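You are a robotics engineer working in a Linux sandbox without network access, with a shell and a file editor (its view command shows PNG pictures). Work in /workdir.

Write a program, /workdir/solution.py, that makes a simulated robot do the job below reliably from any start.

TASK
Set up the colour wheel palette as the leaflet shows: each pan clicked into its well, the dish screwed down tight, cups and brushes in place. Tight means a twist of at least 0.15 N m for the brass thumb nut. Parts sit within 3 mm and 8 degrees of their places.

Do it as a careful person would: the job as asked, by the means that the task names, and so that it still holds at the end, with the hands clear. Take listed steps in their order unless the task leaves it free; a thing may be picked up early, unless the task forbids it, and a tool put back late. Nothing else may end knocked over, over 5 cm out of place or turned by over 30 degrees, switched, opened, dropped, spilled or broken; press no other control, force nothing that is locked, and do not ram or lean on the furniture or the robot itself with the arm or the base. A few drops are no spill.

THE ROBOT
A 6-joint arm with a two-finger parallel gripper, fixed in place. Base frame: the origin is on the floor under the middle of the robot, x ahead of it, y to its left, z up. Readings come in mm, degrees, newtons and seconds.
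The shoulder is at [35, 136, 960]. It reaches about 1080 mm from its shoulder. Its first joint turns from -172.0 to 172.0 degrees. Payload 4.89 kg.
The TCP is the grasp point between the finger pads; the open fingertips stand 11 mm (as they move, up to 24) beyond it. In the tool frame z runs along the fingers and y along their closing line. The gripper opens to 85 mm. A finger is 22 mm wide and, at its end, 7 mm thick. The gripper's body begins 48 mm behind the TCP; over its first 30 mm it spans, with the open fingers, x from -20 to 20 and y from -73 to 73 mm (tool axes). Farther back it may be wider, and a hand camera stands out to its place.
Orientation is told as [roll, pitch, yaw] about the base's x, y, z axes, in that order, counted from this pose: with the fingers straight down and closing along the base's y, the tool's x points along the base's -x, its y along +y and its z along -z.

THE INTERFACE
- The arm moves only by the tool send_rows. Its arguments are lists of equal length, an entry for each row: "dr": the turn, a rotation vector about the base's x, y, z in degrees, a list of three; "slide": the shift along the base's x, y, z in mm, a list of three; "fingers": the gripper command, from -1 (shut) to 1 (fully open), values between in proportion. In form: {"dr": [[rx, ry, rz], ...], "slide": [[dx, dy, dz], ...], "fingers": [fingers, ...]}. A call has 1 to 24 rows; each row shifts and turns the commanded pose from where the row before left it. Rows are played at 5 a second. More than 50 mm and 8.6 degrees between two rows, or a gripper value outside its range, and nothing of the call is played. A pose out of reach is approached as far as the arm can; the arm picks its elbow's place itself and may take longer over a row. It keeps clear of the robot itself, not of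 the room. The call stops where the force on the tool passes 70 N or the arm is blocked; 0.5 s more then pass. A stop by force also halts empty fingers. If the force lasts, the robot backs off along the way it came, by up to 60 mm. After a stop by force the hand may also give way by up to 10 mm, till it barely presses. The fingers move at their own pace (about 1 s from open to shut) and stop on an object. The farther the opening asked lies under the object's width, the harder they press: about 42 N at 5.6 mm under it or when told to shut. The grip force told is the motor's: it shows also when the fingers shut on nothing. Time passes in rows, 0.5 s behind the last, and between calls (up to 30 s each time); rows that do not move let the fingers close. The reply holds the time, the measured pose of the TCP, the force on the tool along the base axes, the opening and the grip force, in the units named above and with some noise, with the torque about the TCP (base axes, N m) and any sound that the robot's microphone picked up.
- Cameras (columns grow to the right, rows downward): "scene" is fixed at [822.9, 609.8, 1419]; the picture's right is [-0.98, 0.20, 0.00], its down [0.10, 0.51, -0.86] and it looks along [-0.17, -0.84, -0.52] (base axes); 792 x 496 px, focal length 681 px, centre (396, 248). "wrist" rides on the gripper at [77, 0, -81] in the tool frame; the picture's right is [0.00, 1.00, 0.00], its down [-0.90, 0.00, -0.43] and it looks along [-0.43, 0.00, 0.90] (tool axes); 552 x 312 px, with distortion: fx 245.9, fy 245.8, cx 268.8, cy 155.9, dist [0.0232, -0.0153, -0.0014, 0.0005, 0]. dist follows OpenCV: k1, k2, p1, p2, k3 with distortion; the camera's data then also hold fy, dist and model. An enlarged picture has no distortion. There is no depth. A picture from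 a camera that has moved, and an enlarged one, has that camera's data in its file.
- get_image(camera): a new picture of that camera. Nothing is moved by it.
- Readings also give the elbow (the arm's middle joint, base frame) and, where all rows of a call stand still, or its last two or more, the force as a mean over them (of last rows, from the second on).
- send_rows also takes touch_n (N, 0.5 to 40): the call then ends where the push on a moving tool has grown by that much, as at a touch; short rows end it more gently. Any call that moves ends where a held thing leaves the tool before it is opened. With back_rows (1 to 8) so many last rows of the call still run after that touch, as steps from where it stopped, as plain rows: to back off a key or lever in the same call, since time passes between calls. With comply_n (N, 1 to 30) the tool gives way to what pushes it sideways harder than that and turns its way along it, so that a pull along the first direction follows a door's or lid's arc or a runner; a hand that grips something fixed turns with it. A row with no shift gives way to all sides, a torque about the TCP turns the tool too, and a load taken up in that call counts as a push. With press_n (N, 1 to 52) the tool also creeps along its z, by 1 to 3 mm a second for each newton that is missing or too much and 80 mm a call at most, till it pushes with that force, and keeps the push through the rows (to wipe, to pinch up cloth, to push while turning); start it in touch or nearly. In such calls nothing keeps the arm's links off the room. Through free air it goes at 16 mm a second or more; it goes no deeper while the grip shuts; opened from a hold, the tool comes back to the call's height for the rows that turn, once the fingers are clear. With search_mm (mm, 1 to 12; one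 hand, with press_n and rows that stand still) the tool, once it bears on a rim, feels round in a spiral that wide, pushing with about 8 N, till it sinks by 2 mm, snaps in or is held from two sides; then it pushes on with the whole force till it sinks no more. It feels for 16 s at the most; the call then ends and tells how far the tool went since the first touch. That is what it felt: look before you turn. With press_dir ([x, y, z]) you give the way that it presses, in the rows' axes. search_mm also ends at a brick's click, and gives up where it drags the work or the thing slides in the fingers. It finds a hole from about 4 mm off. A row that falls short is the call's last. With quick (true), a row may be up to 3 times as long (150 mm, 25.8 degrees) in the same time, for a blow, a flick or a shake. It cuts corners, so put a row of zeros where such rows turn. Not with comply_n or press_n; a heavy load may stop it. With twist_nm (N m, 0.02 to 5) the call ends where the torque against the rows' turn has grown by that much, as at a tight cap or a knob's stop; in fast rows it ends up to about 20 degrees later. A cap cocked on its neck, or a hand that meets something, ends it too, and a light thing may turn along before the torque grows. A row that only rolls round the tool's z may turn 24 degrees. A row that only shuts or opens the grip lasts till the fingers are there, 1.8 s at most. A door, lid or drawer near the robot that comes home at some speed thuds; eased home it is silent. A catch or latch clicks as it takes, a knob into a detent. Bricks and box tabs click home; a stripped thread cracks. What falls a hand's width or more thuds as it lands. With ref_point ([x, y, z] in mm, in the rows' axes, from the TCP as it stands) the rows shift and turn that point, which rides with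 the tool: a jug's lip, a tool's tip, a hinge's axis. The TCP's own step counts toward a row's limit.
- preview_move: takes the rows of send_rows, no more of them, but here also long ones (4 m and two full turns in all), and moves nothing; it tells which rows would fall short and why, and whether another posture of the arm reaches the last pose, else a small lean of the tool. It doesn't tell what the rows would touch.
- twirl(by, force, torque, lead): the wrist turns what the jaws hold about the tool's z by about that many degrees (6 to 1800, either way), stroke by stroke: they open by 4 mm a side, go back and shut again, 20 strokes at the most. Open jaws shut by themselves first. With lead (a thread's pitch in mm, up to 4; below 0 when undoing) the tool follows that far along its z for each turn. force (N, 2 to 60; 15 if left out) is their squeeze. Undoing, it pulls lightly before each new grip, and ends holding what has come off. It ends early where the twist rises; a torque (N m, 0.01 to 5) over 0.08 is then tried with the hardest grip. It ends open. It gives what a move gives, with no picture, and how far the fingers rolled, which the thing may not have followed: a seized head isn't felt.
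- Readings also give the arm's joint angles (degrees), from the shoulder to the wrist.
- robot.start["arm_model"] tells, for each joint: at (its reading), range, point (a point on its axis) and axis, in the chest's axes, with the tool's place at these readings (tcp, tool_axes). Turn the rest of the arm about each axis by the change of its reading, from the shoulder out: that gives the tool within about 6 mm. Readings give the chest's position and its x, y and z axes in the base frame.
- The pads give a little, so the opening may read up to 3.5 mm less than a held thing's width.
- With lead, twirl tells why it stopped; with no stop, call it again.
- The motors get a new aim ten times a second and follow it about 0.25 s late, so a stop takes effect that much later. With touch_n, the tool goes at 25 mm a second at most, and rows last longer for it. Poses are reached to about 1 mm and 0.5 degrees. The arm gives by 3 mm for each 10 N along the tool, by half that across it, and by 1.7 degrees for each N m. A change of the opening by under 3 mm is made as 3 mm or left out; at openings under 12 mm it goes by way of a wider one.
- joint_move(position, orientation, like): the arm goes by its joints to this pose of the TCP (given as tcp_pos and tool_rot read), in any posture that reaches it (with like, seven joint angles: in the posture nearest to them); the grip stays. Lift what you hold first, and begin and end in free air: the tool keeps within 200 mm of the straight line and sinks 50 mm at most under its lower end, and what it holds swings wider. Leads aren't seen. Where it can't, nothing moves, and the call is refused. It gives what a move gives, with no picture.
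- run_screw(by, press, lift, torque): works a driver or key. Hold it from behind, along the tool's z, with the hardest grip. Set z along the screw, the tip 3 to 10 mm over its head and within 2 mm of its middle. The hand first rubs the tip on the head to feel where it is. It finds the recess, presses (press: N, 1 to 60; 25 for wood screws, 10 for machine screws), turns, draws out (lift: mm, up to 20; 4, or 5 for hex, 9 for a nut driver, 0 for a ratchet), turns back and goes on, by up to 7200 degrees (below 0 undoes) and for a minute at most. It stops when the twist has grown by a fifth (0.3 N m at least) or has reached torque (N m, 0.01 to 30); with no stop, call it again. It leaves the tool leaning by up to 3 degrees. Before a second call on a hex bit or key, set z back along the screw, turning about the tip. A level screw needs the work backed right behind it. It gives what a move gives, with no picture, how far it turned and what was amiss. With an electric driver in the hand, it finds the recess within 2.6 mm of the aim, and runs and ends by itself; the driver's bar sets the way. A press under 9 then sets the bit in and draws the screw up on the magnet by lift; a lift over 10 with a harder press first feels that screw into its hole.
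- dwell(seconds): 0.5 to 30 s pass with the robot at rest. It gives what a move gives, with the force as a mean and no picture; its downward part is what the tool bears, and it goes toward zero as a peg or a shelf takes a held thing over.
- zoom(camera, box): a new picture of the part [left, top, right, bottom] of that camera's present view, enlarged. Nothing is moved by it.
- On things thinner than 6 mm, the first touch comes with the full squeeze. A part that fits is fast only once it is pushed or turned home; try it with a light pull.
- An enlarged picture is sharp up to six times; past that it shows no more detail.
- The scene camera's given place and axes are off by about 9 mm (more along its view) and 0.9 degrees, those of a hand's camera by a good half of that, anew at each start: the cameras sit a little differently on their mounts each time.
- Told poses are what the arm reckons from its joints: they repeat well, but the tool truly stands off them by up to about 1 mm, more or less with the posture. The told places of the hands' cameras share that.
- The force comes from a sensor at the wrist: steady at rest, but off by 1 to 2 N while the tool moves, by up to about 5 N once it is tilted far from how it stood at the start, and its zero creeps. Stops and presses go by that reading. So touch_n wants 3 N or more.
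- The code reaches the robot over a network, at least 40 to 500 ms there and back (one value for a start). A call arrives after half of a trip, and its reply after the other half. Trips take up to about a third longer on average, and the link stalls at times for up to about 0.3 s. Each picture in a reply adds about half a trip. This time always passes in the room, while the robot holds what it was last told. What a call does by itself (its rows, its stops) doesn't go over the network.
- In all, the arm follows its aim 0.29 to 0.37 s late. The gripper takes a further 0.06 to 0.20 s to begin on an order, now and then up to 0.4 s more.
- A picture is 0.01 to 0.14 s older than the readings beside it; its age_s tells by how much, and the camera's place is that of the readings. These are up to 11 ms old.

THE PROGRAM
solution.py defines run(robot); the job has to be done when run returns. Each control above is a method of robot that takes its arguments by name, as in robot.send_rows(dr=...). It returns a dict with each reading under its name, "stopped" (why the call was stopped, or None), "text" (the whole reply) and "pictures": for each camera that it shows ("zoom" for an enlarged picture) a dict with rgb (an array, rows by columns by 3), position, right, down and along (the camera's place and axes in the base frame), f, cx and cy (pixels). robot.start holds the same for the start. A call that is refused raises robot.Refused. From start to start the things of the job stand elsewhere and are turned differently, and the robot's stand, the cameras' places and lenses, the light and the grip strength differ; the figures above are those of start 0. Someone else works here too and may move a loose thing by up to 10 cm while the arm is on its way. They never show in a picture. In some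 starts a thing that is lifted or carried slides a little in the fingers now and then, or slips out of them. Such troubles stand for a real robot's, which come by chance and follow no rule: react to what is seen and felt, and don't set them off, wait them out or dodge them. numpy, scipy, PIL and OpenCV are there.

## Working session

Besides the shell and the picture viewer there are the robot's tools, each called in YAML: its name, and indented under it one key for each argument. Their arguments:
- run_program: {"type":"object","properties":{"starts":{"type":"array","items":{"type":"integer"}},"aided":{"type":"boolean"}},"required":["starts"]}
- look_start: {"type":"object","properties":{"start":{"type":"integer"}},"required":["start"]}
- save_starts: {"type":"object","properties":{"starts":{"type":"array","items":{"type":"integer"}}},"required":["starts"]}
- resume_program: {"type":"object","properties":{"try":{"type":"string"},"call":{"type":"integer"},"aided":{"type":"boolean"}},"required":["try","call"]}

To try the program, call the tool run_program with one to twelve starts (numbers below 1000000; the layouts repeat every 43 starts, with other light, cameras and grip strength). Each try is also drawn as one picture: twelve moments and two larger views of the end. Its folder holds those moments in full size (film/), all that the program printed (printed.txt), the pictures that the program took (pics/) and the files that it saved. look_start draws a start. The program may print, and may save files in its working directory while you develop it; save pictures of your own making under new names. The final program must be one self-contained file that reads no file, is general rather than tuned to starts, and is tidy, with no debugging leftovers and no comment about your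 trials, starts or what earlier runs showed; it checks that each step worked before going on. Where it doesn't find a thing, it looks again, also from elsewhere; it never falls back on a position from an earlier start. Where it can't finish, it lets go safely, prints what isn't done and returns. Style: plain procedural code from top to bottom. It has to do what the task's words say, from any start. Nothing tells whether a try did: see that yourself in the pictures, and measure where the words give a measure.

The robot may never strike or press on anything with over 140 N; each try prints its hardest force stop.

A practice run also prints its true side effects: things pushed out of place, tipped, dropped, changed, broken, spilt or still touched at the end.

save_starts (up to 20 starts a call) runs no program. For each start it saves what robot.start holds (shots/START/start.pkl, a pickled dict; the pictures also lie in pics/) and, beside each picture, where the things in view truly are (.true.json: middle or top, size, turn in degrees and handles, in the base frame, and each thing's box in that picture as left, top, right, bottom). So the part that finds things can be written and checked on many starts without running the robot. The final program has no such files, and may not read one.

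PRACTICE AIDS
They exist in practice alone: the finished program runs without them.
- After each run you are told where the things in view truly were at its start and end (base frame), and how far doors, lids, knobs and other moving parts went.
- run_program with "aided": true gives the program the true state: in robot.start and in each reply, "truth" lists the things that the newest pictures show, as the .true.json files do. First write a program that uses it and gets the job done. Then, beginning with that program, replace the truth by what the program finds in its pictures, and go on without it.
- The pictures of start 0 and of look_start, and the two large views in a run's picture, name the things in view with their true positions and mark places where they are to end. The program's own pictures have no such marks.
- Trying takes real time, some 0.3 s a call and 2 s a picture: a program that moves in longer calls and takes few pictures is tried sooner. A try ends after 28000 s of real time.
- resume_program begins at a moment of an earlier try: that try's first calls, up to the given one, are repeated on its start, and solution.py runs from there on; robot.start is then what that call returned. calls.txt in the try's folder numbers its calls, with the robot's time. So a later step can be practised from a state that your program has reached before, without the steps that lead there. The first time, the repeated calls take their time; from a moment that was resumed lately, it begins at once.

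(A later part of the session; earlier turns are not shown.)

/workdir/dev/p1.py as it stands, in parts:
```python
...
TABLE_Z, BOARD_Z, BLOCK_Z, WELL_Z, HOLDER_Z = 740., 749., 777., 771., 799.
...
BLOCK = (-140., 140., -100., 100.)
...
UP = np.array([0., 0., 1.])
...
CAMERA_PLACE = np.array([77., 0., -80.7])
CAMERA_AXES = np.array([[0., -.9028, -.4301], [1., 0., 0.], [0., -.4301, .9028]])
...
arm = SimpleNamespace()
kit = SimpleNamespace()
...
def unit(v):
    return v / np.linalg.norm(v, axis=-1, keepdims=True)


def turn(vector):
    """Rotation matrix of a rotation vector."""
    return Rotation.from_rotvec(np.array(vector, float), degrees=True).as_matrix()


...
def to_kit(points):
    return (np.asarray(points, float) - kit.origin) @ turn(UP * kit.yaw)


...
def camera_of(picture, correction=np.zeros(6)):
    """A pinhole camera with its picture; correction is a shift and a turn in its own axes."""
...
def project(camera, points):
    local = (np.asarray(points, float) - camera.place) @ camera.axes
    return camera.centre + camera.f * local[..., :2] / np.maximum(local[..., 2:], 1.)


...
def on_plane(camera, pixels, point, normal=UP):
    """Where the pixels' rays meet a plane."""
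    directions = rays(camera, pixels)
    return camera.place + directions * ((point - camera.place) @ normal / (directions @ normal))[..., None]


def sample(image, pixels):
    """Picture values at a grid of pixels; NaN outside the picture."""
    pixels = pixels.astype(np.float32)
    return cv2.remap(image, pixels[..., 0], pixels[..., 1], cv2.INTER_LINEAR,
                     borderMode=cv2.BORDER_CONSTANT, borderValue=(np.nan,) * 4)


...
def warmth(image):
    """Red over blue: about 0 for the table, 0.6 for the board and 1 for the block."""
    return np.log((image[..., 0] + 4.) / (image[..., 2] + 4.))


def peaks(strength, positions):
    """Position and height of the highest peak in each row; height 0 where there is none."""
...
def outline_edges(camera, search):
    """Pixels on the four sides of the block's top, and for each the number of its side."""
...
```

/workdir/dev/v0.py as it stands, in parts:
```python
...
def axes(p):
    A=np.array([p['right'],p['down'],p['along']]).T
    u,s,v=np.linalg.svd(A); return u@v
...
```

run_program:
  starts: [0,7,9]

```text
start 0: the program ran to its end; ended at 54 s after 48 calls; force stops 0; side effects: none; picture: runs/008_start0/film.png
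truly, at the start (base frame, mm): palette block middle [732.0, -393.0, 774.0], turned -135.0 degrees; mixing dish middle [634.0, -705.0, 759.0], turned 132.0 degrees; water cup middle [541.0, -477.0, 771.0], turned -135.0 degrees; water cup middle [671.0, -598.0, 771.0], turned 154.0 degrees; short red brush middle [470.0, -604.0, 767.0], turned -135.0 degrees; short blue brush middle [522.0, -548.0, 766.0], turned -135.0 degrees; short green brush middle [493.0, -573.0, 764.0], turned -135.0 degrees; round yellow pan middle [841.0, -118.0, 757.0], turned -129.0 degrees; round orange pan middle [921.0, -82.0, 757.0], turned 38.0 degrees; round red pan middle [1007.0, -323.0, 757.0], turned -128.0 degrees; round pink pan middle [1027.0, -154.0, 754.0], turned -146.0 degrees; round purple pan middle [930.0, -404.0, 757.0], turned 8.0 degrees; round blue pan middle [647.0, -123.0, 748.0], turned -35.0 degrees; round teal pan middle [854.0, -245.0, 757.0], turned -135.0 degrees; round green pan middle [909.0, -145.0, 757.0], turned 22.0 degrees; round beige pan middle [675.0, -181.0, 748.0], turned -57.0 degrees
truly, at the end (base frame, mm): palette block middle [732.0, -393.0, 774.0], turned -135.0 degrees; mixing dish middle [634.0, -705.0, 759.0], turned 132.0 degrees; water cup middle [541.0, -477.0, 771.0], turned -135.0 degrees; water cup middle [671.0, -598.0, 771.0], turned 154.0 degrees; short red brush middle [470.0, -604.0, 767.0], turned -135.0 degrees; short blue brush middle [522.0, -548.0, 766.0], turned -135.0 degrees; short green brush middle [493.0, -573.0, 764.0], turned -135.0 degrees; round yellow pan middle [841.0, -118.0, 757.0], turned -129.0 degrees; round orange pan middle [921.0, -82.0, 757.0], turned 38.0 degrees; round red pan middle [1007.0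, -323.0, 757.0], turned -128.0 degrees; round pink pan middle [1027.0, -154.0, 754.0], turned -146.0 degrees; round purple pan middle [930.0, -404.0, 757.0], turned 8.0 degrees; round blue pan middle [647.0, -123.0, 748.0], turned -35.0 degrees; round teal pan middle [854.0, -245.0, 757.0], turned -135.0 degrees; round green pan middle [909.0, -145.0, 757.0], turned 22.0 degrees; round beige pan middle [675.0, -181.0, 748.0], turned -57.0 degrees
[0 0] 0.8092217447902403 [ 744. -360.    0.] -135 (np.float64(484.0481290717293), np.float64(10.65687582675065)) [10.5, 2.7, 0.0, 107.5, 110.2, 90.1, 10.6]
[0 9] view 0 [740.3   6.4] [-38.2, 49.5, 0.0, 50.0, 84.6, 88.3, 6.4] [-0.4 -0.9 -0.4]
[1 9] 0.5660428752861723 [ 734. -400.    0.] -138.0
[1 10] view 0 [749.2   6.9] [-41.0, 51.7, 0.0, 47.3, 84.1, 88.2, 6.8] [ 1.  -0.   0.5]
[2 12] view 0 [676.5   6.3] [-42.1, 46.1, 0.0, 68.4, 114.4, 89.9, 6.2] [-0.4  0.6  0.2]
[3 16] view 0 [684.4  90.1] [-37.9, 45.6, 0.0, 66.4, 112.0, 90.1, 90.0] [ 0.  -0.5 -0.8]
[4 18] view 0 [688.2 136.6] [-41.4, 46.4, 0.0, 65.2, 115.1, 86.5, 136.6] [-0.1 -0.5  0.4]
[5 28] view 0 [ 674.  -154.7] [-43.0, 43.1, 0.0, 68.8, 111.6, 90.1, -154.8] [ 1.2 -1.8  1.7]
[6 31] view 0 [665.4 -74.7] [-43.0, 43.0, 0.0, 71.1, 113.9, 90.1, -74.8] [ 0.6 -0.4 -1. ]
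[7 34] view 0 [764.  -20.7] [-39.6, 60.4, 0.0, 41.7, 83.5, 97.4, -20.8] [ 0.4 -0.4  0.5]
[8 34] block [ 7.3197e+02 -3.9255e+02 -1.3100e+00 -1.3484e+02 -1.7700e+00 -5.2100e+00
 -1.9800e+00  5.6000e-01  4.4000e-01 -3.6000e-01] inl 893 1070 rms 0.304
True
[8 38] view 0 [500.8 -20.7] [-65.8, 17.1, 0.0, 104.6, 121.6, 90.0, -20.8] [ 0.2  1.  -0. ]
[12 41] view 0 [729.4 -14.5] [-59.6, 48.5, 0.0, 53.5, 102.3, 90.1, -14.6] [ 0.4  0.3 -0.5]
[16 44] view 0 [750.2   4. ] [-40.6, 52.1, 0.0, 46.8, 98.8, 89.9, 3.9] [-0.1  0.   0.5]
[20 47] view 1 [809.3  23.3] [-21.9, 67.8, 0.0, 16.5, 84.2, 90.0, 23.2] [-1.   0.6  0.4]
[24 50] view 0 [619.1  31.7] [-13.0, 32.2, 0.0, 81.8, 113.8, 90.1, 31.6] [ 0.1 -0.7  0.6]
[28 53] view 0 [473.9   6.9] [-38.2, 13.8, 0.0, 109.3, 123.0, 89.8, 6.8] [ 0.3  0.4 -1. ]
real 32

start 7: the program ran to its end; ended at 51 s after 48 calls; force stops 0; side effects: none; picture: runs/008_start7/film.png
truly, at the start (base frame, mm): palette block middle [595.0, 240.0, 774.0], turned -90.0 degrees; mixing dish middle [762.0, -127.0, 758.0], turned -67.0 degrees; water cup middle [520.0, 45.0, 771.0], turned -90.0 degrees; water cup middle [647.0, 51.0, 771.0], turned 135.0 degrees; short red brush middle [560.0, -94.0, 767.0], turned -90.0 degrees; short blue brush middle [557.0, -18.0, 766.0], turned -90.0 degrees; short green brush middle [554.0, -56.0, 764.0], turned -90.0 degrees; round yellow pan middle [364.0, 254.0, 748.0], turned 145.0 degrees; round orange pan middle [443.0, 276.0, 748.0], turned -89.0 degrees; round red pan middle [660.0, 567.0, 757.0], turned 24.0 degrees; round pink pan middle [653.0, 480.0, 757.0], turned 40.0 degrees; round purple pan middle [747.0, 422.0, 757.0], turned 129.0 degrees; round blue pan middle [582.0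, 508.0, 757.0], turned -74.0 degrees; round teal pan middle [737.0, 234.0, 757.0], turned -22.0 degrees; round green pan middle [414.0, 390.0, 748.0], turned 125.0 degrees; round beige pan middle [455.0, 564.0, 754.0], turned -62.0 degrees
truly, at the end (base frame, mm): palette block middle [595.0, 240.0, 774.0], turned -90.0 degrees; mixing dish middle [762.0, -127.0, 758.0], turned -67.0 degrees; water cup middle [520.0, 45.0, 771.0], turned -90.0 degrees; water cup middle [647.0, 51.0, 771.0], turned 135.0 degrees; short red brush middle [560.0, -94.0, 767.0], turned -90.0 degrees; short blue brush middle [557.0, -18.0, 766.0], turned -90.0 degrees; short green brush middle [554.0, -56.0, 764.0], turned -90.0 degrees; round yellow pan middle [364.0, 254.0, 748.0], turned 145.0 degrees; round orange pan middle [443.0, 276.0, 748.0], turned -89.0 degrees; round red pan middle [660.0, 567.0, 757.0], turned 24.0 degrees; round pink pan middle [653.0, 480.0, 757.0], turned 40.0 degrees; round purple pan middle [747.0, 422.0, 757.0], turned 129.0 degrees; round blue pan middle [582.0, 508.0, 757.0], turned -74.0 degrees; round teal pan middle [737.0, 234.0, 757.0], turned -22.0 degrees; round green pan middle [414.0, 390.0, 748.0], turned 125.0 degrees; round beige pan middle [455.0, 564.0, 754.0], turned -62.0 degrees
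[0 0] 0.8356542411192651 [594. 222.   0.] -90 (np.float64(438.08778743848615), np.float64(-17.97903748802355)) [-17.9, -7.2, 0.0, 115.3, 108.2, 90.0, -17.9]
[0 7] view 0 [551.9   8.1] [8.5, 22.5, 0.0, 95.1, 102.8, 87.9, 8.1] [ 0.4 -0.1 -0.5]
[1 7] 0.5392737887020376 [596.5 234.5   0. ] -91.0
[1 8] view 0 [553.9  10.5] [9.4, 23.8, 0.0, 94.8, 103.9, 87.3, 10.4] [-0.1 -0.5  0.6]
[2 10] view 0 [477.9   9.3] [8.4, 23.1, 0.0, 108.6, 131.6, 89.9, 9.3] [ 0.4  0.4 -0.7]
[3 13] view 0 [493.9  95.1] [14.2, 22.3, 0.0, 105.7, 128.0, 90.2, 95.1] [-1.   0.1 -0.2]
[4 16] view 0 [489.9 140.6] [9.3, 22.4, 0.0, 106.5, 132.8, 86.7, 140.5] [ 0.1 -0.3 -0.2]
[5 26] view 0 [ 473.7 -151.8] [7.3, 18.6, 0.0, 109.2, 128.0, 90.1, -151.8] [0.5 0.6 2.2]
[6 29] view 0 [465.5 -72. ] [7.1, 19.1, 0.0, 110.7, 129.7, 89.9, -72.0] [-0.1 -0.1 -0.6]
[7 32] view 0 [564.5 -16.8] [11.2, 33.0, 0.0, 92.6, 106.6, 96.1, -16.9] [-0.9 -0.1 -0.1]
[8 32] block [ 5.9421e+02  2.4047e+02 -2.9000e-01 -8.9640e+01  5.4800e+00  3.8000e-01
 -2.3500e+00  4.2000e-01  5.0000e-02 -3.5000e-01] inl 836 1061 rms 0.345
True
[8 36] view 0 [304.7 -27.6] [-27.3, -13.8, 0.0, 136.5, 122.6, 89.8, -27.7] [0.8 0.6 0.1]
[12 38] view 0 [519.8 -16.4] [-16.0, 19.5, 0.0, 101.1, 120.5, 89.8, -16.4] [ 0.5 -0.4 -0.3]
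[16 41] view 0 [562.6   9.9] [10.1, 25.0, 0.0, 93.1, 117.8, 90.3, 9.8] [-0.1  0.1 -0.4]
[20 44] view 0 [674.1  32.9] [33.2, 39.8, 0.0, 69.0, 109.0, 90.0, 32.9] [-0.6 -0.9 -0.3]
[24 47] view 0 [518.7  47.5] [47.8, 19.4, 0.0, 101.3, 120.8, 90.1, 47.5] [ 0.2 -0.3  0.4]
[28 50] view 0 [322.2  18.3] [18.5, -10.1, 0.0, 133.8, 123.9, 90.0, 18.3] [0.1 0.7 0.1]
real 32

start 9: the program ran to its end; ended at 55 s after 48 calls; force stops 0; side effects: none; picture: runs/008_start9/film.png
truly, at the start (base frame, mm): palette block middle [767.0, -286.0, 774.0], turned -135.0 degrees; mixing dish middle [609.0, -629.0, 759.0], turned -29.0 degrees; water cup middle [576.0, -371.0, 771.0], turned -135.0 degrees; water cup middle [626.0, -438.0, 771.0], turned 26.0 degrees; short red brush middle [506.0, -497.0, 767.0], turned -135.0 degrees; short blue brush middle [558.0, -442.0, 766.0], turned -135.0 degrees; short green brush middle [529.0, -466.0, 764.0], turned -135.0 degrees; round yellow pan middle [952.0, -93.0, 757.0], turned -98.0 degrees; round orange pan middle [934.0, -40.0, 757.0], turned -40.0 degrees; round red pan middle [1112.0, -92.0, 753.0], turned -38.0 degrees; round pink pan middle [1058.0, -173.0, 757.0], turned 88.0 degrees; round purple pan middle [906.0, -363.0, 757.0], turned 45.0 degrees; round blue pan middle [848.0, -95.0, 757.0], turned -31.0 degrees; round teal pan middle [997.0, -242.0, 757.0], turned -104.0 degrees; round green pan middle [1005.0, -8.0, 757.0], turned 94.0 degrees; round beige pan middle [1043.0, -46.0, 757.0], turned 66.0 degrees
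truly, at the end (base frame, mm): palette block middle [767.0, -286.0, 774.0], turned -135.0 degrees; mixing dish middle [609.0, -629.0, 759.0], turned -29.0 degrees; water cup middle [576.0, -371.0, 771.0], turned -135.0 degrees; water cup middle [626.0, -438.0, 771.0], turned 26.0 degrees; short red brush middle [506.0, -497.0, 767.0], turned -135.0 degrees; short blue brush middle [558.0, -442.0, 766.0], turned -135.0 degrees; short green brush middle [529.0, -466.0, 764.0], turned -135.0 degrees; round yellow pan middle [952.0, -93.0, 757.0], turned -98.0 degrees; round orange pan middle [934.0, -40.0, 757.0], turned -40.0 degrees; round red pan middle [1112.0, -92.0, 753.0], turned -38.0 degrees; round pink pan middle [1058.0, -173.0, 757.0], turned 88.0 degrees; round purple pan middle [906.0, -363.0, 757.0], turned 45.0 degrees; round blue pan middle [848.0, -95.0, 757.0], turned -31.0 degrees; round teal pan middle [997.0, -242.0, 757.0], turned -104.0 degrees; round green pan middle [1005.0, -8.0, 757.0], turned 94.0 degrees; round beige pan middle [1043.0, -46.0, 757.0], turned 66.0 degrees
[0 0] 0.796296915957104 [ 774. -294.    0.] -135 (np.float64(477.523708680647), np.float64(-82.4455934571576)) [-82.4, -1.2, 0.0, 108.6, 107.5, 90.0, -82.4]
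[0 8] view 0 [737.3  11.4] [-33.1, 48.9, 0.0, 51.0, 85.5, 87.1, 11.4] [ 0.1 -0.9  0.9]
[1 8] 0.4708798024230421 [ 769.  -281.5    0. ] -134.0
[1 10] view 0 [727.3  11.1] [-32.5, 48.1, 0.0, 54.0, 87.1, 87.0, 11.1] [ 0.4  0.7 -0.2]
[2 12] view 0 [654.3  10.7] [-33.3, 43.4, 0.0, 73.5, 116.7, 89.9, 10.7] [ 0.1 -0.3  0.1]
[3 16] view 0 [667.3  94.9] [-29.0, 43.3, 0.0, 70.4, 113.6, 90.0, 94.9] [-0.1 -0.5  0.3]
[4 18] view 0 [666.  141.9] [-32.4, 43.5, 0.0, 70.7, 118.0, 87.3, 141.9] [-0.3  0.1 -0.2]
[5 28] view 0 [ 647.1 -150.1] [-34.2, 39.8, 0.0, 75.1, 115.2, 90.1, -150.1] [ 0.8 -1.2  1. ]
[6 32] view 0 [639.7 -70.1] [-34.1, 39.8, 0.0, 76.8, 116.7, 90.0, -70.2] [-0.1  0.2  0.1]
[7 35] view 0 [743.5 -16.2] [-31.3, 56.7, 0.0, 48.8, 86.2, 95.8, -16.3] [ 0.1 -0.2  0.9]
[8 35] block [ 7.6759e+02 -2.8508e+02 -2.8000e-01 -1.3502e+02 -4.4500e+00  8.5000e-01
  1.2500e+00 -1.3000e-01 -1.7000e-01  9.0000e-01] inl 872 1136 rms 0.335
True
[8 38] view 0 [449. -12.] [-56.9, 10.2, 0.0, 113.4, 123.6, 90.0, -12.1] [-0.2  0.1 -0.1]
[12 42] view 0 [678.  -8.] [-53.1, 40.4, 0.0, 67.7, 108.1, 90.0, -8.0] [-0.6 -0.5 -0.3]
[16 45] view 0 [733.2  12.4] [-33.0, 49.1, 0.0, 52.2, 101.2, 90.0, 12.3] [0.5 0.4 0.3]
[20 48] view 3 [807.3  29.8] [-14.9, 67.4, 0.0, 17.1, 84.4, 90.3, 29.9] [-1.4 -0.4  0.1]
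[24 51] view 0 [658.7  41.4] [-3.9, 37.7, 0.0, 72.5, 110.3, 89.8, 41.3] [1.5 0.4 0.6]
[28 54] view 0 [473.5  18.7] [-26.2, 13.7, 0.0, 109.2, 123.2, 90.0, 18.6] [-0.  -0.3 -0. ]
real 34
```

```bash
cd /workdir; cat > dev/off.py <<'E'
import sys,pickle,glob
src=''.join(open(f).read() for f in sorted(glob.glob('/workdir/dev/p[0-9].py')))
exec(compile(src,'sol','exec'))
def dbg(*a): print(*a)
def dbg_pic(p): pass
np.set_printoptions(suppress=True,linewidth=170,precision=3)
def load(run):
    L=pickle.load(open(f'/workdir/runs/{run}/log.pkl','rb'))
    for l in L:
        if l['pic']['rgb'].ndim<3: l['pic']['rgb']=cv2.imdecode(l['pic']['rgb'],1)
    return L
def setup(l,start=0):
    arm.correction=l['corr'].copy(); kit.origin,kit.yaw=l['kit']; arm.shoulder=np.array([60,0,960.]); arm.offset=np.zeros(3); arm.reading=l['r']
    arm.robot=SimpleNamespace(start=pickle.load(open('/workdir/shots/0/start.pkl','rb')))
def bgr(c,sc=1):
    i=np.clip(c.image if hasattr(c,'image') else c,0,255).astype(np.uint8)[:,:,::-1].copy()
    return cv2.resize(i,None,fx=sc,fy=sc,interpolation=cv2.INTER_CUBIC if sc>1 else cv2.INTER_AREA) if sc!=1 else i
def dots(i,px,col=(0,255,0),sc=1,r=1):
    for u,v in np.reshape(px,(-1,2)):
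        if np.isfinite(u+v) and abs(u)+abs(v)<1e5: cv2.circle(i,(int(((u+.5)*sc-.5)*16),int(((v+.5)*sc-.5)*16)),int(r*16),col,-1,cv2.LINE_AA,4)
def text(i,s,p=(3,14),col=(0,255,255)): cv2.putText(i,str(s),(int(p[0]),int(p[1])),0,.45,col,1)
def mont(ims,cols,out='/workdir/tmp/a.png'):
    h=max(i.shape[0] for i in ims);w=max(i.shape[1] for i in ims)
    M=np.zeros(((len(ims)+cols-1)//cols*h,cols*w,3),np.uint8)
    for k,i in enumerate(ims): M[k//cols*h:k//cols*h+i.shape[0],k%cols*w:k%cols*w+i.shape[1]]=i
    cv2.imwrite(out,M)
E
cat > tmp/t5.py <<'E'
exec(open('dev/off.py').read())
for run in ('008_start0','008_start9','008_start7'):
  L=load(run); setup(L[9]); ims=[]
  for l in L[1:8]:
    c=camera_of(l['pic'],arm.correction); px,s=outline_edges(c,2.5)
    loc=to_kit(on_plane(c,px,UP*(BLOCK_Z+kit.origin[2]))); r=loc[np.arange(len(s)),s//2]-np.array(BLOCK)[s]
    print([ (int((s==k).sum()),float(np.median(r[s==k]).round(2)),float(np.median(abs(r[s==k]-np.median(r[s==k]))).round(2))) if (s==k).sum()>5 else None for k in range(4)])
    i=bgr(c); dots(i,px[abs(r)<.8]); dots(i,px[abs(r)>.8],(0,0,255)); ims.append(i)
mont(ims,3)
E
python3 tmp/t5.py
```

```text
[(57, 0.03, 0.07), (35, -0.03, 0.16), (46, -0.62, 0.09), (50, 0.71, 0.14)]
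[(59, 1.4, 0.06), (55, -0.04, 0.07), (21, -0.08, 0.03), (39, 0.2, 0.12)]
[(18, 0.06, 0.05), (53, -0.34, 0.17), (42, -0.57, 0.1), (44, -0.02, 0.12)]
[(8, 0.95, 0.03), (35, 0.16, 0.15), (50, -0.12, 0.18), (49, 0.21, 0.04)]
[(17, 1.41, 0.03), (56, 0.02, 0.07), (45, -1.11, 0.28), (45, -0.06, 0.08)]
[(56, 0.11, 0.23), (38, -0.08, 0.08), (14, -0.09, 0.06), (47, 0.31, 0.16)]
[(24, 1.35, 0.09), (42, -0.03, 0.12), (26, 0.02, 0.06), (6, 0.02, 0.07)]
[(46, 0.1, 0.09), (45, -0.19, 0.13), (60, -1.02, 0.12), (55, 0.57, 0.13)]
[(58, 0.85, 0.11), (58, -0.03, 0.09), None, (39, 0.93, 0.25)]
[(21, -0.16, 0.06), (50, -0.87, 0.28), (40, -0.97, 0.17), (45, 0.08, 0.09)]
[(37, 0.18, 0.12), (39, -0.52, 0.17), (49, -0.25, 0.13), (44, 0.09, 0.03)]
[(49, 1.08, 0.05), (50, 0.08, 0.04), (45, -0.67, 0.25), (31, 0.12, 0.06)]
[(60, -0.16, 0.17), None, (35, -0.02, 0.1), (47, 0.35, 0.15)]
[(21, 1.01, 0.1), (53, -0.1, 0.11), (44, 0.02, 0.05), (11, 0.07, 0.07)]
[(60, 0.01, 0.08), (33, 0.02, 0.12), (54, -0.33, 0.12), (49, 1.28, 0.16)]
[(56, 1.91, 0.05), (50, -0.19, 0.15), None, (37, 0.04, 0.12)]
[None, (52, 0.05, 0.25), (42, -0.07, 0.09), (42, 0.44, 0.23)]
[(10, 0.22, 0.03), (36, 0.1, 0.24), (45, -0.43, 0.37), (47, 0.75, 0.03)]
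[(38, 0.65, 0.07), (53, -0.18, 0.06), (36, -0.54, 0.23), (38, 0.52, 0.04)]
[(53, 1.01, 0.15), (34, -0.0, 0.05), (21, -0.06, 0.12), (50, 0.08, 0.18)]
[(21, 1.58, 0.06), (48, -0.14, 0.12), (31, 0.02, 0.07), (7, 0.19, 0.38)]
```

View /workdir/tmp/a.png

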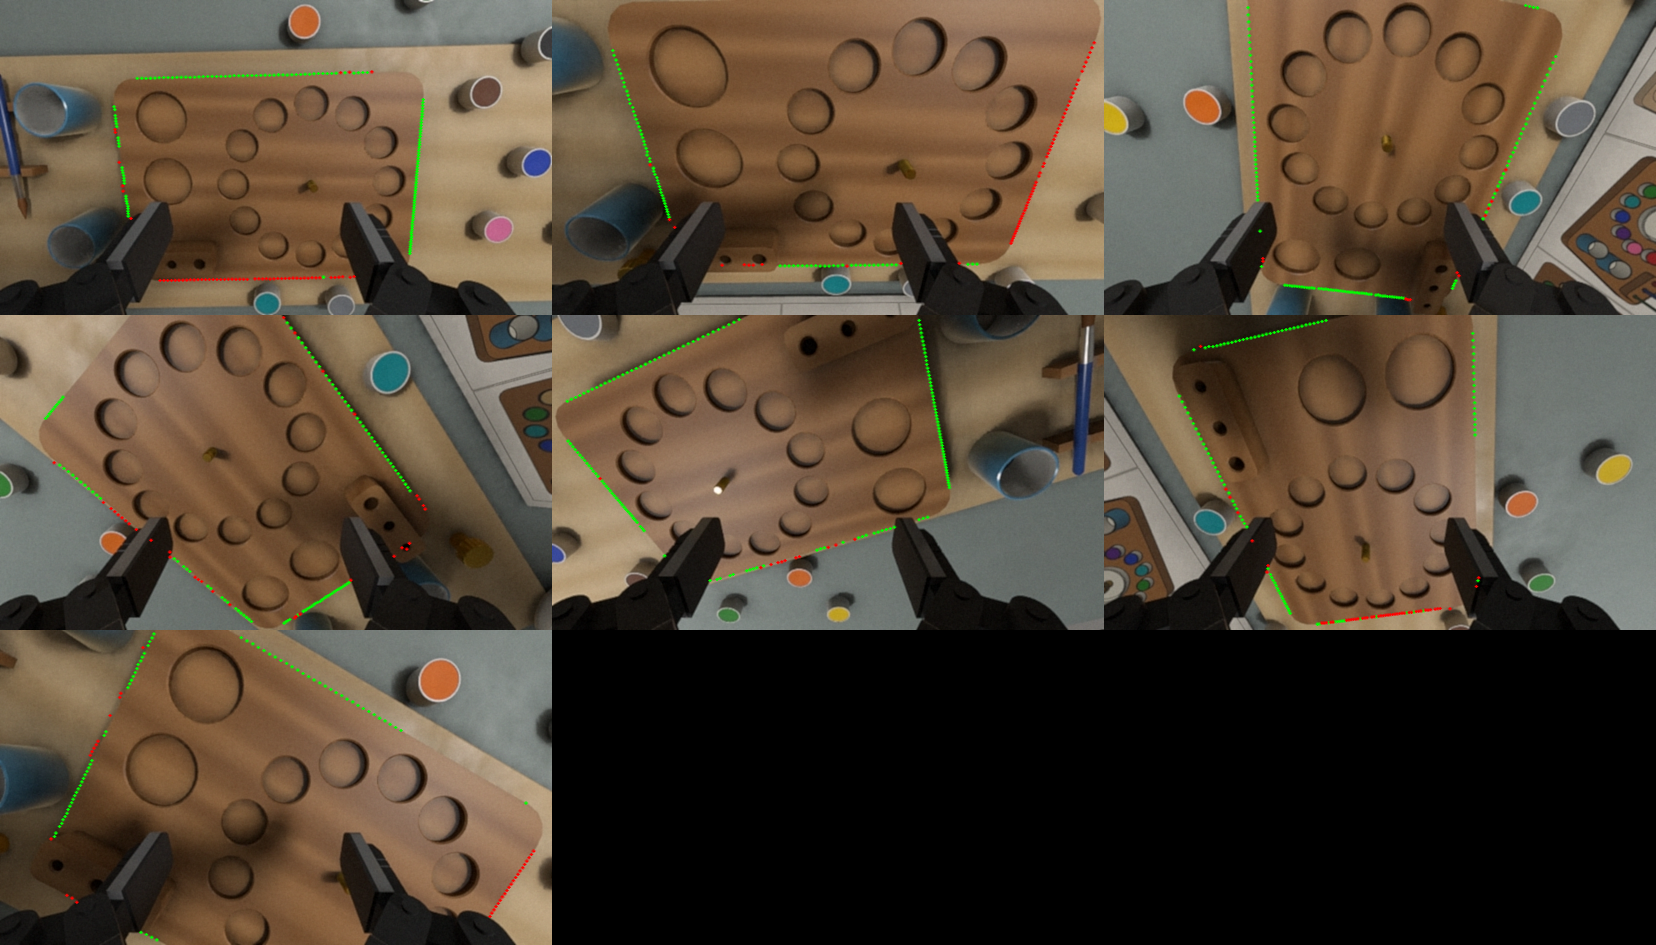

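```bash
cd /workdir; cat > tmp/t6.py <<'E'
exec(open('dev/off.py').read())
for run in ('008_start0','008_start9','008_start7'):
  L=load(run); setup(L[9])
  E=[outline_edges(camera_of(l['pic'],arm.correction),3.5) for l in L[1:8]]
  print([ (l['pic']['f'],l['pic']['cx'],l['pic']['cy']) for l in L[1:2]])
  for free in (list(range(12)),list(range(13)),list(range(14)),list(range(17))):
    g=np.r_[kit.origin,kit.yaw,arm.correction,140,100,0,0,0,0,0]
    def fill(v): x=g.copy();x[free]=v;return x
    def res(v):
        x=fill(v);out=[]
        for l,(px,s) in zip(L[1:8],E):
            c=camera_of(l['pic'],x[4:10]); c.f*=1+x[12]/100
            q=(px-c.centre)/c.f; q=q*(1+x[13]/100*(q**2).sum(1,keepdims=True))*[1,1+x[14]/100]; px=q*c.f+c.centre+x[15:17]
            loc=(on_plane(c,px,UP*(BLOCK_Z+x[2]))-x[:3])@turn(UP*x[3])
            out.append(loc[np.arange(len(s)),s//2]-np.array([-x[10],x[10],-x[11],x[11]])[s])
        return np.concatenate(out)
    f=least_squares(res,g[free],loss='cauchy',f_scale=.3); print(fill(f.x).round(2),np.median(abs(f.fun)).round(3),(abs(f.fun)<.5).mean().round(2))
E
python3 tmp/t6.py
```

```text
[(244.4, 268.7, 156.1)]
[ 731.9  -392.61   -1.56 -134.96   -0.31   -5.08   -5.45    0.69    0.15   -0.28  142.12  102.15    0.      0.      0.      0.      0.  ] 0.135 0.87
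[ 731.91 -392.59   -1.5  -134.95   -0.34   -4.98   -5.34    0.72    0.16   -0.29  142.26  102.25   -0.2     0.      0.      0.      0.  ] 0.136 0.87
[ 731.92 -392.58   -1.6  -134.95   -0.38   -5.06   -4.8     0.71    0.16   -0.29  142.04  102.05   -0.16    0.17    0.      0.      0.  ] 0.135 0.87
[ 731.91 -392.58   -1.72 -134.99   -0.25   -5.59   -4.71    0.59    0.16   -0.25  141.92  101.92   -0.08    0.18   -0.18   -0.15    0.06] 0.121 0.87
[(244.4, 268.7, 156.1)]
[ 767.68 -285.12    0.26 -134.97   -2.89    0.99   -2.64   -0.1    -0.46    0.73  142.07  102.09    0.      0.      0.      0.      0.  ] 0.171 0.85
[ 767.72 -285.12    0.36 -134.94   -3.01    1.18   -2.39   -0.04   -0.43    0.71  142.34  102.28   -0.39    0.      0.      0.      0.  ] 0.166 0.85
[ 767.72 -285.12    0.4  -134.94   -3.01    1.2    -2.63   -0.04   -0.43    0.7   142.44  102.36   -0.4    -0.08    0.      0.      0.  ] 0.164 0.85
[ 767.74 -285.1     0.29 -134.91   -3.19    0.1    -1.8     0.04   -0.35    0.7   142.44  102.31   -0.72    0.04   -0.29   -0.29    1.62] 0.151 0.86
[(244.4, 268.7, 156.1)]
[594.59 240.29  -1.58 -90.12   6.38   0.59  -4.29   0.58  -0.11   0.11 141.72 101.96   0.     0.     0.     0.     0.  ] 0.202 0.78
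[594.57 240.15  -1.74 -90.16   6.47   0.16  -4.71   0.45  -0.15   0.14 141.01 101.48   0.82   0.     0.     0.     0.  ] 0.192 0.79
[594.56 240.16  -1.79 -90.16   6.46   0.12  -4.46   0.44  -0.14   0.15 140.91 101.39   0.85   0.08   0.     0.     0.  ] 0.192 0.78
[594.53 240.09  -1.84 -90.22   6.91   0.47  -4.83   0.18  -0.21   0.21 140.59 101.18   1.18  -0.06  -0.06  -0.28  -1.67] 0.183 0.79
```

```bash
cd /workdir; sed -i 's/^BLOCK = .*/BLOCK = (-142., 142., -102., 102.)/' dev/p1.py; cat > tmp/t6.py <<'E'
exec(open('dev/off.py').read())
for run in ('008_start0','008_start9','008_start7'):
  L=load(run); setup(L[9])
  E=[outline_edges(camera_of(l['pic'],arm.correction),3.5) for l in L[1:8]]
  for mode in (0,1):
   for free in ([0,1,3,4,5,6,7,8,9],list(range(10))):
    g=np.r_[kit.origin[:2],0,kit.yaw,arm.correction,142,102,0,0,0,0,0]
    def fill(v): x=g.copy();x[free]=v;return x
    def res(v,sp=False):
        x=fill(v);out=[]
        for l,(px,s) in zip(L[1:8],E):
            c=camera_of(l['pic'],x[4:10]); t=camera_of(l['pic'])
            off=t.place-t.axes@CAMERA_AXES.T@CAMERA_PLACE-l['r']['tcp_pos']
            if mode: c.place=c.place-off
            loc=(on_plane(c,px,UP*(BLOCK_Z+x[2]))-x[:3])@turn(UP*x[3])
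            r=loc[np.arange(len(s)),s//2]-np.array([-x[10],x[10],-x[11],x[11]])[s]
            out.append(r)
            if sp: print('    ',off.round(1),l['pic']['age_s'],[ float(np.median(r[s==k]).round(2)) if (s==k).sum()>15 else None for k in range(4)])
        return np.concatenate(out)
    f=least_squares(res,g[free],loss='cauchy',f_scale=.3); print(mode,fill(f.x)[:10].round(2),np.median(abs(f.fun)).round(3),(abs(f.fun)<.5).mean().round(2))
    if len(free)==9 and mode==0: res(f.x,True)
E
python3 tmp/t6.py
```

```text
0 [ 731.99 -392.63    0.   -134.86   -0.73   -4.75   -6.68    0.65    0.24   -0.35] 0.154 0.84
     [0.7 0.4 0.1] 0.031 [0.01, 1.51, 0.02, 0.27]
     [ 0.4  0.6 -0.1] 0.032 [0.14, -0.02, None, -0.33]
     [ 0.4  0.7 -0.1] 0.036 [None, -0.13, -0.04, -0.11]
     [ 0.3  0.7 -0.2] 0.038 [None, 0.14, 0.1, -0.13]
     [ 0.6  0.4 -0.1] 0.026 [None, 0.09, -0.19, 0.1]
     [0.5 0.6 0.4] 0.03 [-0.09, 0.07, None, -0.03]
     [ 1.   0.5 -0.1] 0.023 [None, 0.49, 0.19, None]
0 [ 731.94 -392.58   -1.38 -134.92   -0.64   -5.13   -5.34    0.67    0.22   -0.3 ] 0.129 0.85
1 [ 731.35 -393.27    0.   -134.96   -0.66   -4.82   -6.63    0.62    0.2    -0.25] 0.151 0.84
1 [ 731.38 -393.29    0.59 -134.94   -0.69   -4.65   -7.2     0.61    0.21   -0.27] 0.136 0.84
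0 [ 767.65 -285.11    0.   -134.97   -3.17    0.99   -2.26   -0.08   -0.4     0.75] 0.17 0.82
     [-0.4  0.4 -0.3] 0.039 [0.14, -0.19, -0.22, -0.15]
     [-0.5  0.5 -0.1] 0.043 [0.12, 0.11, None, 0.36]
     [-0.5  0.5 -0.1] 0.019 [None, -0.11, -0.01, 0.04]
     [-0.5  1.1 -0.2] 0.015 [0.07, -0.3, -0.1, -0.1]
     [-0.6  0.7 -0.1] 0.02 [0.09, 0.17, -1.93, 0.13]
     [-0.3  0.8  0. ] 0.019 [-0.37, None, 0.05, 0.04]
     [ 0.1  0.6 -0.2] 0.026 [-0.19, -0.09, 0.03, None]
0 [ 767.67 -285.12    0.37 -134.97   -3.16    1.05   -2.62   -0.09   -0.4     0.74] 0.18 0.82
1 [ 768.09 -285.76    0.   -134.99   -3.11    1.43   -2.     -0.03   -0.42    0.79] 0.15 0.8
1 [ 768.14 -285.82    1.25 -134.98   -3.06    1.64   -3.24   -0.06   -0.43    0.77] 0.15 0.83
0 [594.67 240.5    0.   -89.86   6.17   0.99  -6.01   0.58  -0.05  -0.17] 0.211 0.71
     [0.1 0.4 0.2] 0.028 [-0.04, 1.31, 0.05, 0.34]
     [-0.3  0.5 -0.1] 0.031 [None, -0.1, None, -0.58]
     [-0.   0.3  0.2] 0.044 [None, 0.12, 0.01, 0.03]
     [-0.8  0.3  0.5] 0.035 [None, 0.22, -0.7, -0.06]
     [-0.4  0.6  0. ] 0.052 [0.07, -0.09, -2.76, 0.25]
     [-0.6  0.8 -0.1] 0.051 [0.47, 0.02, -0.16, -0.42]
     [0.4 0.7 0.4] 0.029 [None, 0.12, 0.02, None]
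0 [594.6  240.47  -1.4  -89.95   6.26   0.77  -4.66   0.62  -0.07  -0.07] 0.205 0.75
1 [594.98 240.01   0.   -89.81   6.24   1.31  -5.97   0.57  -0.06  -0.15] 0.185 0.76
1 [594.96 240.01  -0.3  -89.82   6.26   1.23  -5.68   0.57  -0.07  -0.14] 0.189 0.76
```

```bash
cd /workdir; cat > tmp/t7.py <<'E'
exec(open('dev/off.py').read())
from scipy.ndimage import gaussian_filter1d as g1
def edges(camera, search, mode):
    pixels, sides = [], []
    across = np.arange(-search-3, search+3.01, .25)
    for side, limit in enumerate(BLOCK):
        axis = side // 2
        local = np.full((300, len(across), 3), BLOCK_Z)
        local[..., axis] = limit + across
        local[..., 1 - axis] = np.linspace(-1, 1, 300)[:, None] * (BLOCK[3 - 2 * axis] - 24.)
        world = local @ turn(UP * kit.yaw).T + kit.origin
        strip = sample(camera.image, project(camera, world)).reshape(30,10,-1,3).mean(1)
        local=local.reshape(30,10,-1,3).mean(1)
        if mode==0: st=np.linalg.norm(g1(strip,2,axis=1,order=1),axis=2)
        if mode==1:
            ch=strip/strip.sum(2,keepdims=True); st=np.linalg.norm(g1(ch,2,axis=1,order=1),axis=2)*300
        if mode==2: st=np.linalg.norm(g1(strip,2,axis=1,order=1)-g1(strip,6,axis=1,order=1),axis=2)*2
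        if mode==3:
            d=g1(strip,2,axis=1,order=1); u=unit(strip); par=(d*u).sum(2,keepdims=True); st=np.linalg.norm(d-par*u*.75,axis=2)*2
        if mode==4:
            d=g1(strip,2,axis=1,order=1); u=unit(strip); par=(d*u).sum(2,keepdims=True); st=np.linalg.norm(d-par*u,axis=2)*3
        at, height = peaks(st[:,12:-12], across[12:-12])
        inside = strip[:, 0 if limit > 0 else -1]
        good = (height > .5) & (warmth(inside) > .45)
        local = local[:, 0]
        local[:, axis] = limit + at
        pixels.append(project(camera, local[good] @ turn(UP * kit.yaw).T + kit.origin))
        sides.append(np.full(good.sum(), side))
    return np.concatenate(pixels), np.concatenate(sides)
for run in ('008_start0','008_start9','008_start7'):
  L=load(run); setup(L[9])
  for mode in range(5):
    E=[edges(camera_of(l['pic'],arm.correction),5,mode) for l in L[1:8]]
    free=[0,1,3,4,5,6,7,8,9]
    g=np.r_[kit.origin[:2],0,kit.yaw,arm.correction,142,102,0,0,0,0,0]
    def fill(v): x=g.copy();x[free]=v;return x
    def res(v,sp=False):
        x=fill(v);out=[]
        for l,(px,s) in zip(L[1:8],E):
            c=camera_of(l['pic'],x[4:10])
            loc=(on_plane(c,px,UP*(BLOCK_Z+x[2]))-x[:3])@turn(UP*x[3])
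            out.append(loc[np.arange(len(s)),s//2]-np.array([-x[10],x[10],-x[11],x[11]])[s])
        return np.concatenate(out)
    f=least_squares(res,g[free],loss='cauchy',f_scale=.3); print(mode,fill(f.x)[:10].round(2),len(f.fun),np.median(abs(f.fun)).round(3),(abs(f.fun)<.5).mean().round(2))
E
python3 tmp/t7.py; python3 - <<'E'
exec(open('/workdir/dev/off.py').read())
L=load('008_start9'); mont([bgr(l['pic']['rgb'],.7) for l in L[8:]],4)
E
```

```text
0 [ 731.96 -392.69    0.   -134.89   -0.38   -4.7    -6.76    0.66    0.17   -0.34] 514 0.145 0.87
1 [ 731.84 -392.69    0.   -134.88   -0.83   -4.89   -6.86    0.62    0.25   -0.33] 516 0.213 0.74
2 [ 731.96 -392.68    0.   -134.89   -0.49   -4.75   -6.79    0.65    0.19   -0.36] 516 0.144 0.9
3 [ 731.9  -392.65    0.   -134.92   -0.77   -4.8    -6.78    0.65    0.24   -0.31] 518 0.138 0.93
4 [ 731.82 -392.72    0.   -134.82   -1.06   -4.72   -6.75    0.66    0.28   -0.37] 516 0.228 0.79
0 [ 767.65 -285.12    0.   -134.98   -3.      0.88   -2.29   -0.11   -0.44    0.75] 565 0.166 0.83
1 [ 767.57 -285.13    0.   -134.92   -3.45    0.89   -2.33   -0.09   -0.35    0.71] 572 0.204 0.71
2 [ 767.65 -285.11    0.   -134.98   -3.06    0.84   -2.31   -0.11   -0.43    0.75] 573 0.176 0.81
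3 [ 767.6  -285.09    0.   -134.97   -3.13    0.86   -2.33   -0.1    -0.41    0.74] 564 0.167 0.88
4 [ 767.53 -285.13    0.   -134.9    -3.51    0.94   -2.32   -0.07   -0.33    0.7 ] 571 0.212 0.7
0 [594.65 240.28   0.   -90.18   6.61   0.74  -6.14   0.51  -0.16   0.14] 537 0.21 0.73
1 [594.79 240.11   0.   -90.1    6.17   0.61  -6.11   0.44  -0.08   0.08] 556 0.341 0.58
2 [594.66 240.28   0.   -90.15   6.49   0.76  -6.13   0.51  -0.14   0.12] 541 0.21 0.75
3 [594.74 240.27   0.   -90.16   6.6    0.85  -6.15   0.52  -0.15   0.11] 541 0.185 0.77
4 [594.79 240.14   0.   -90.1    6.09   0.79  -6.08   0.48  -0.07   0.08] 555 0.305 0.63
```

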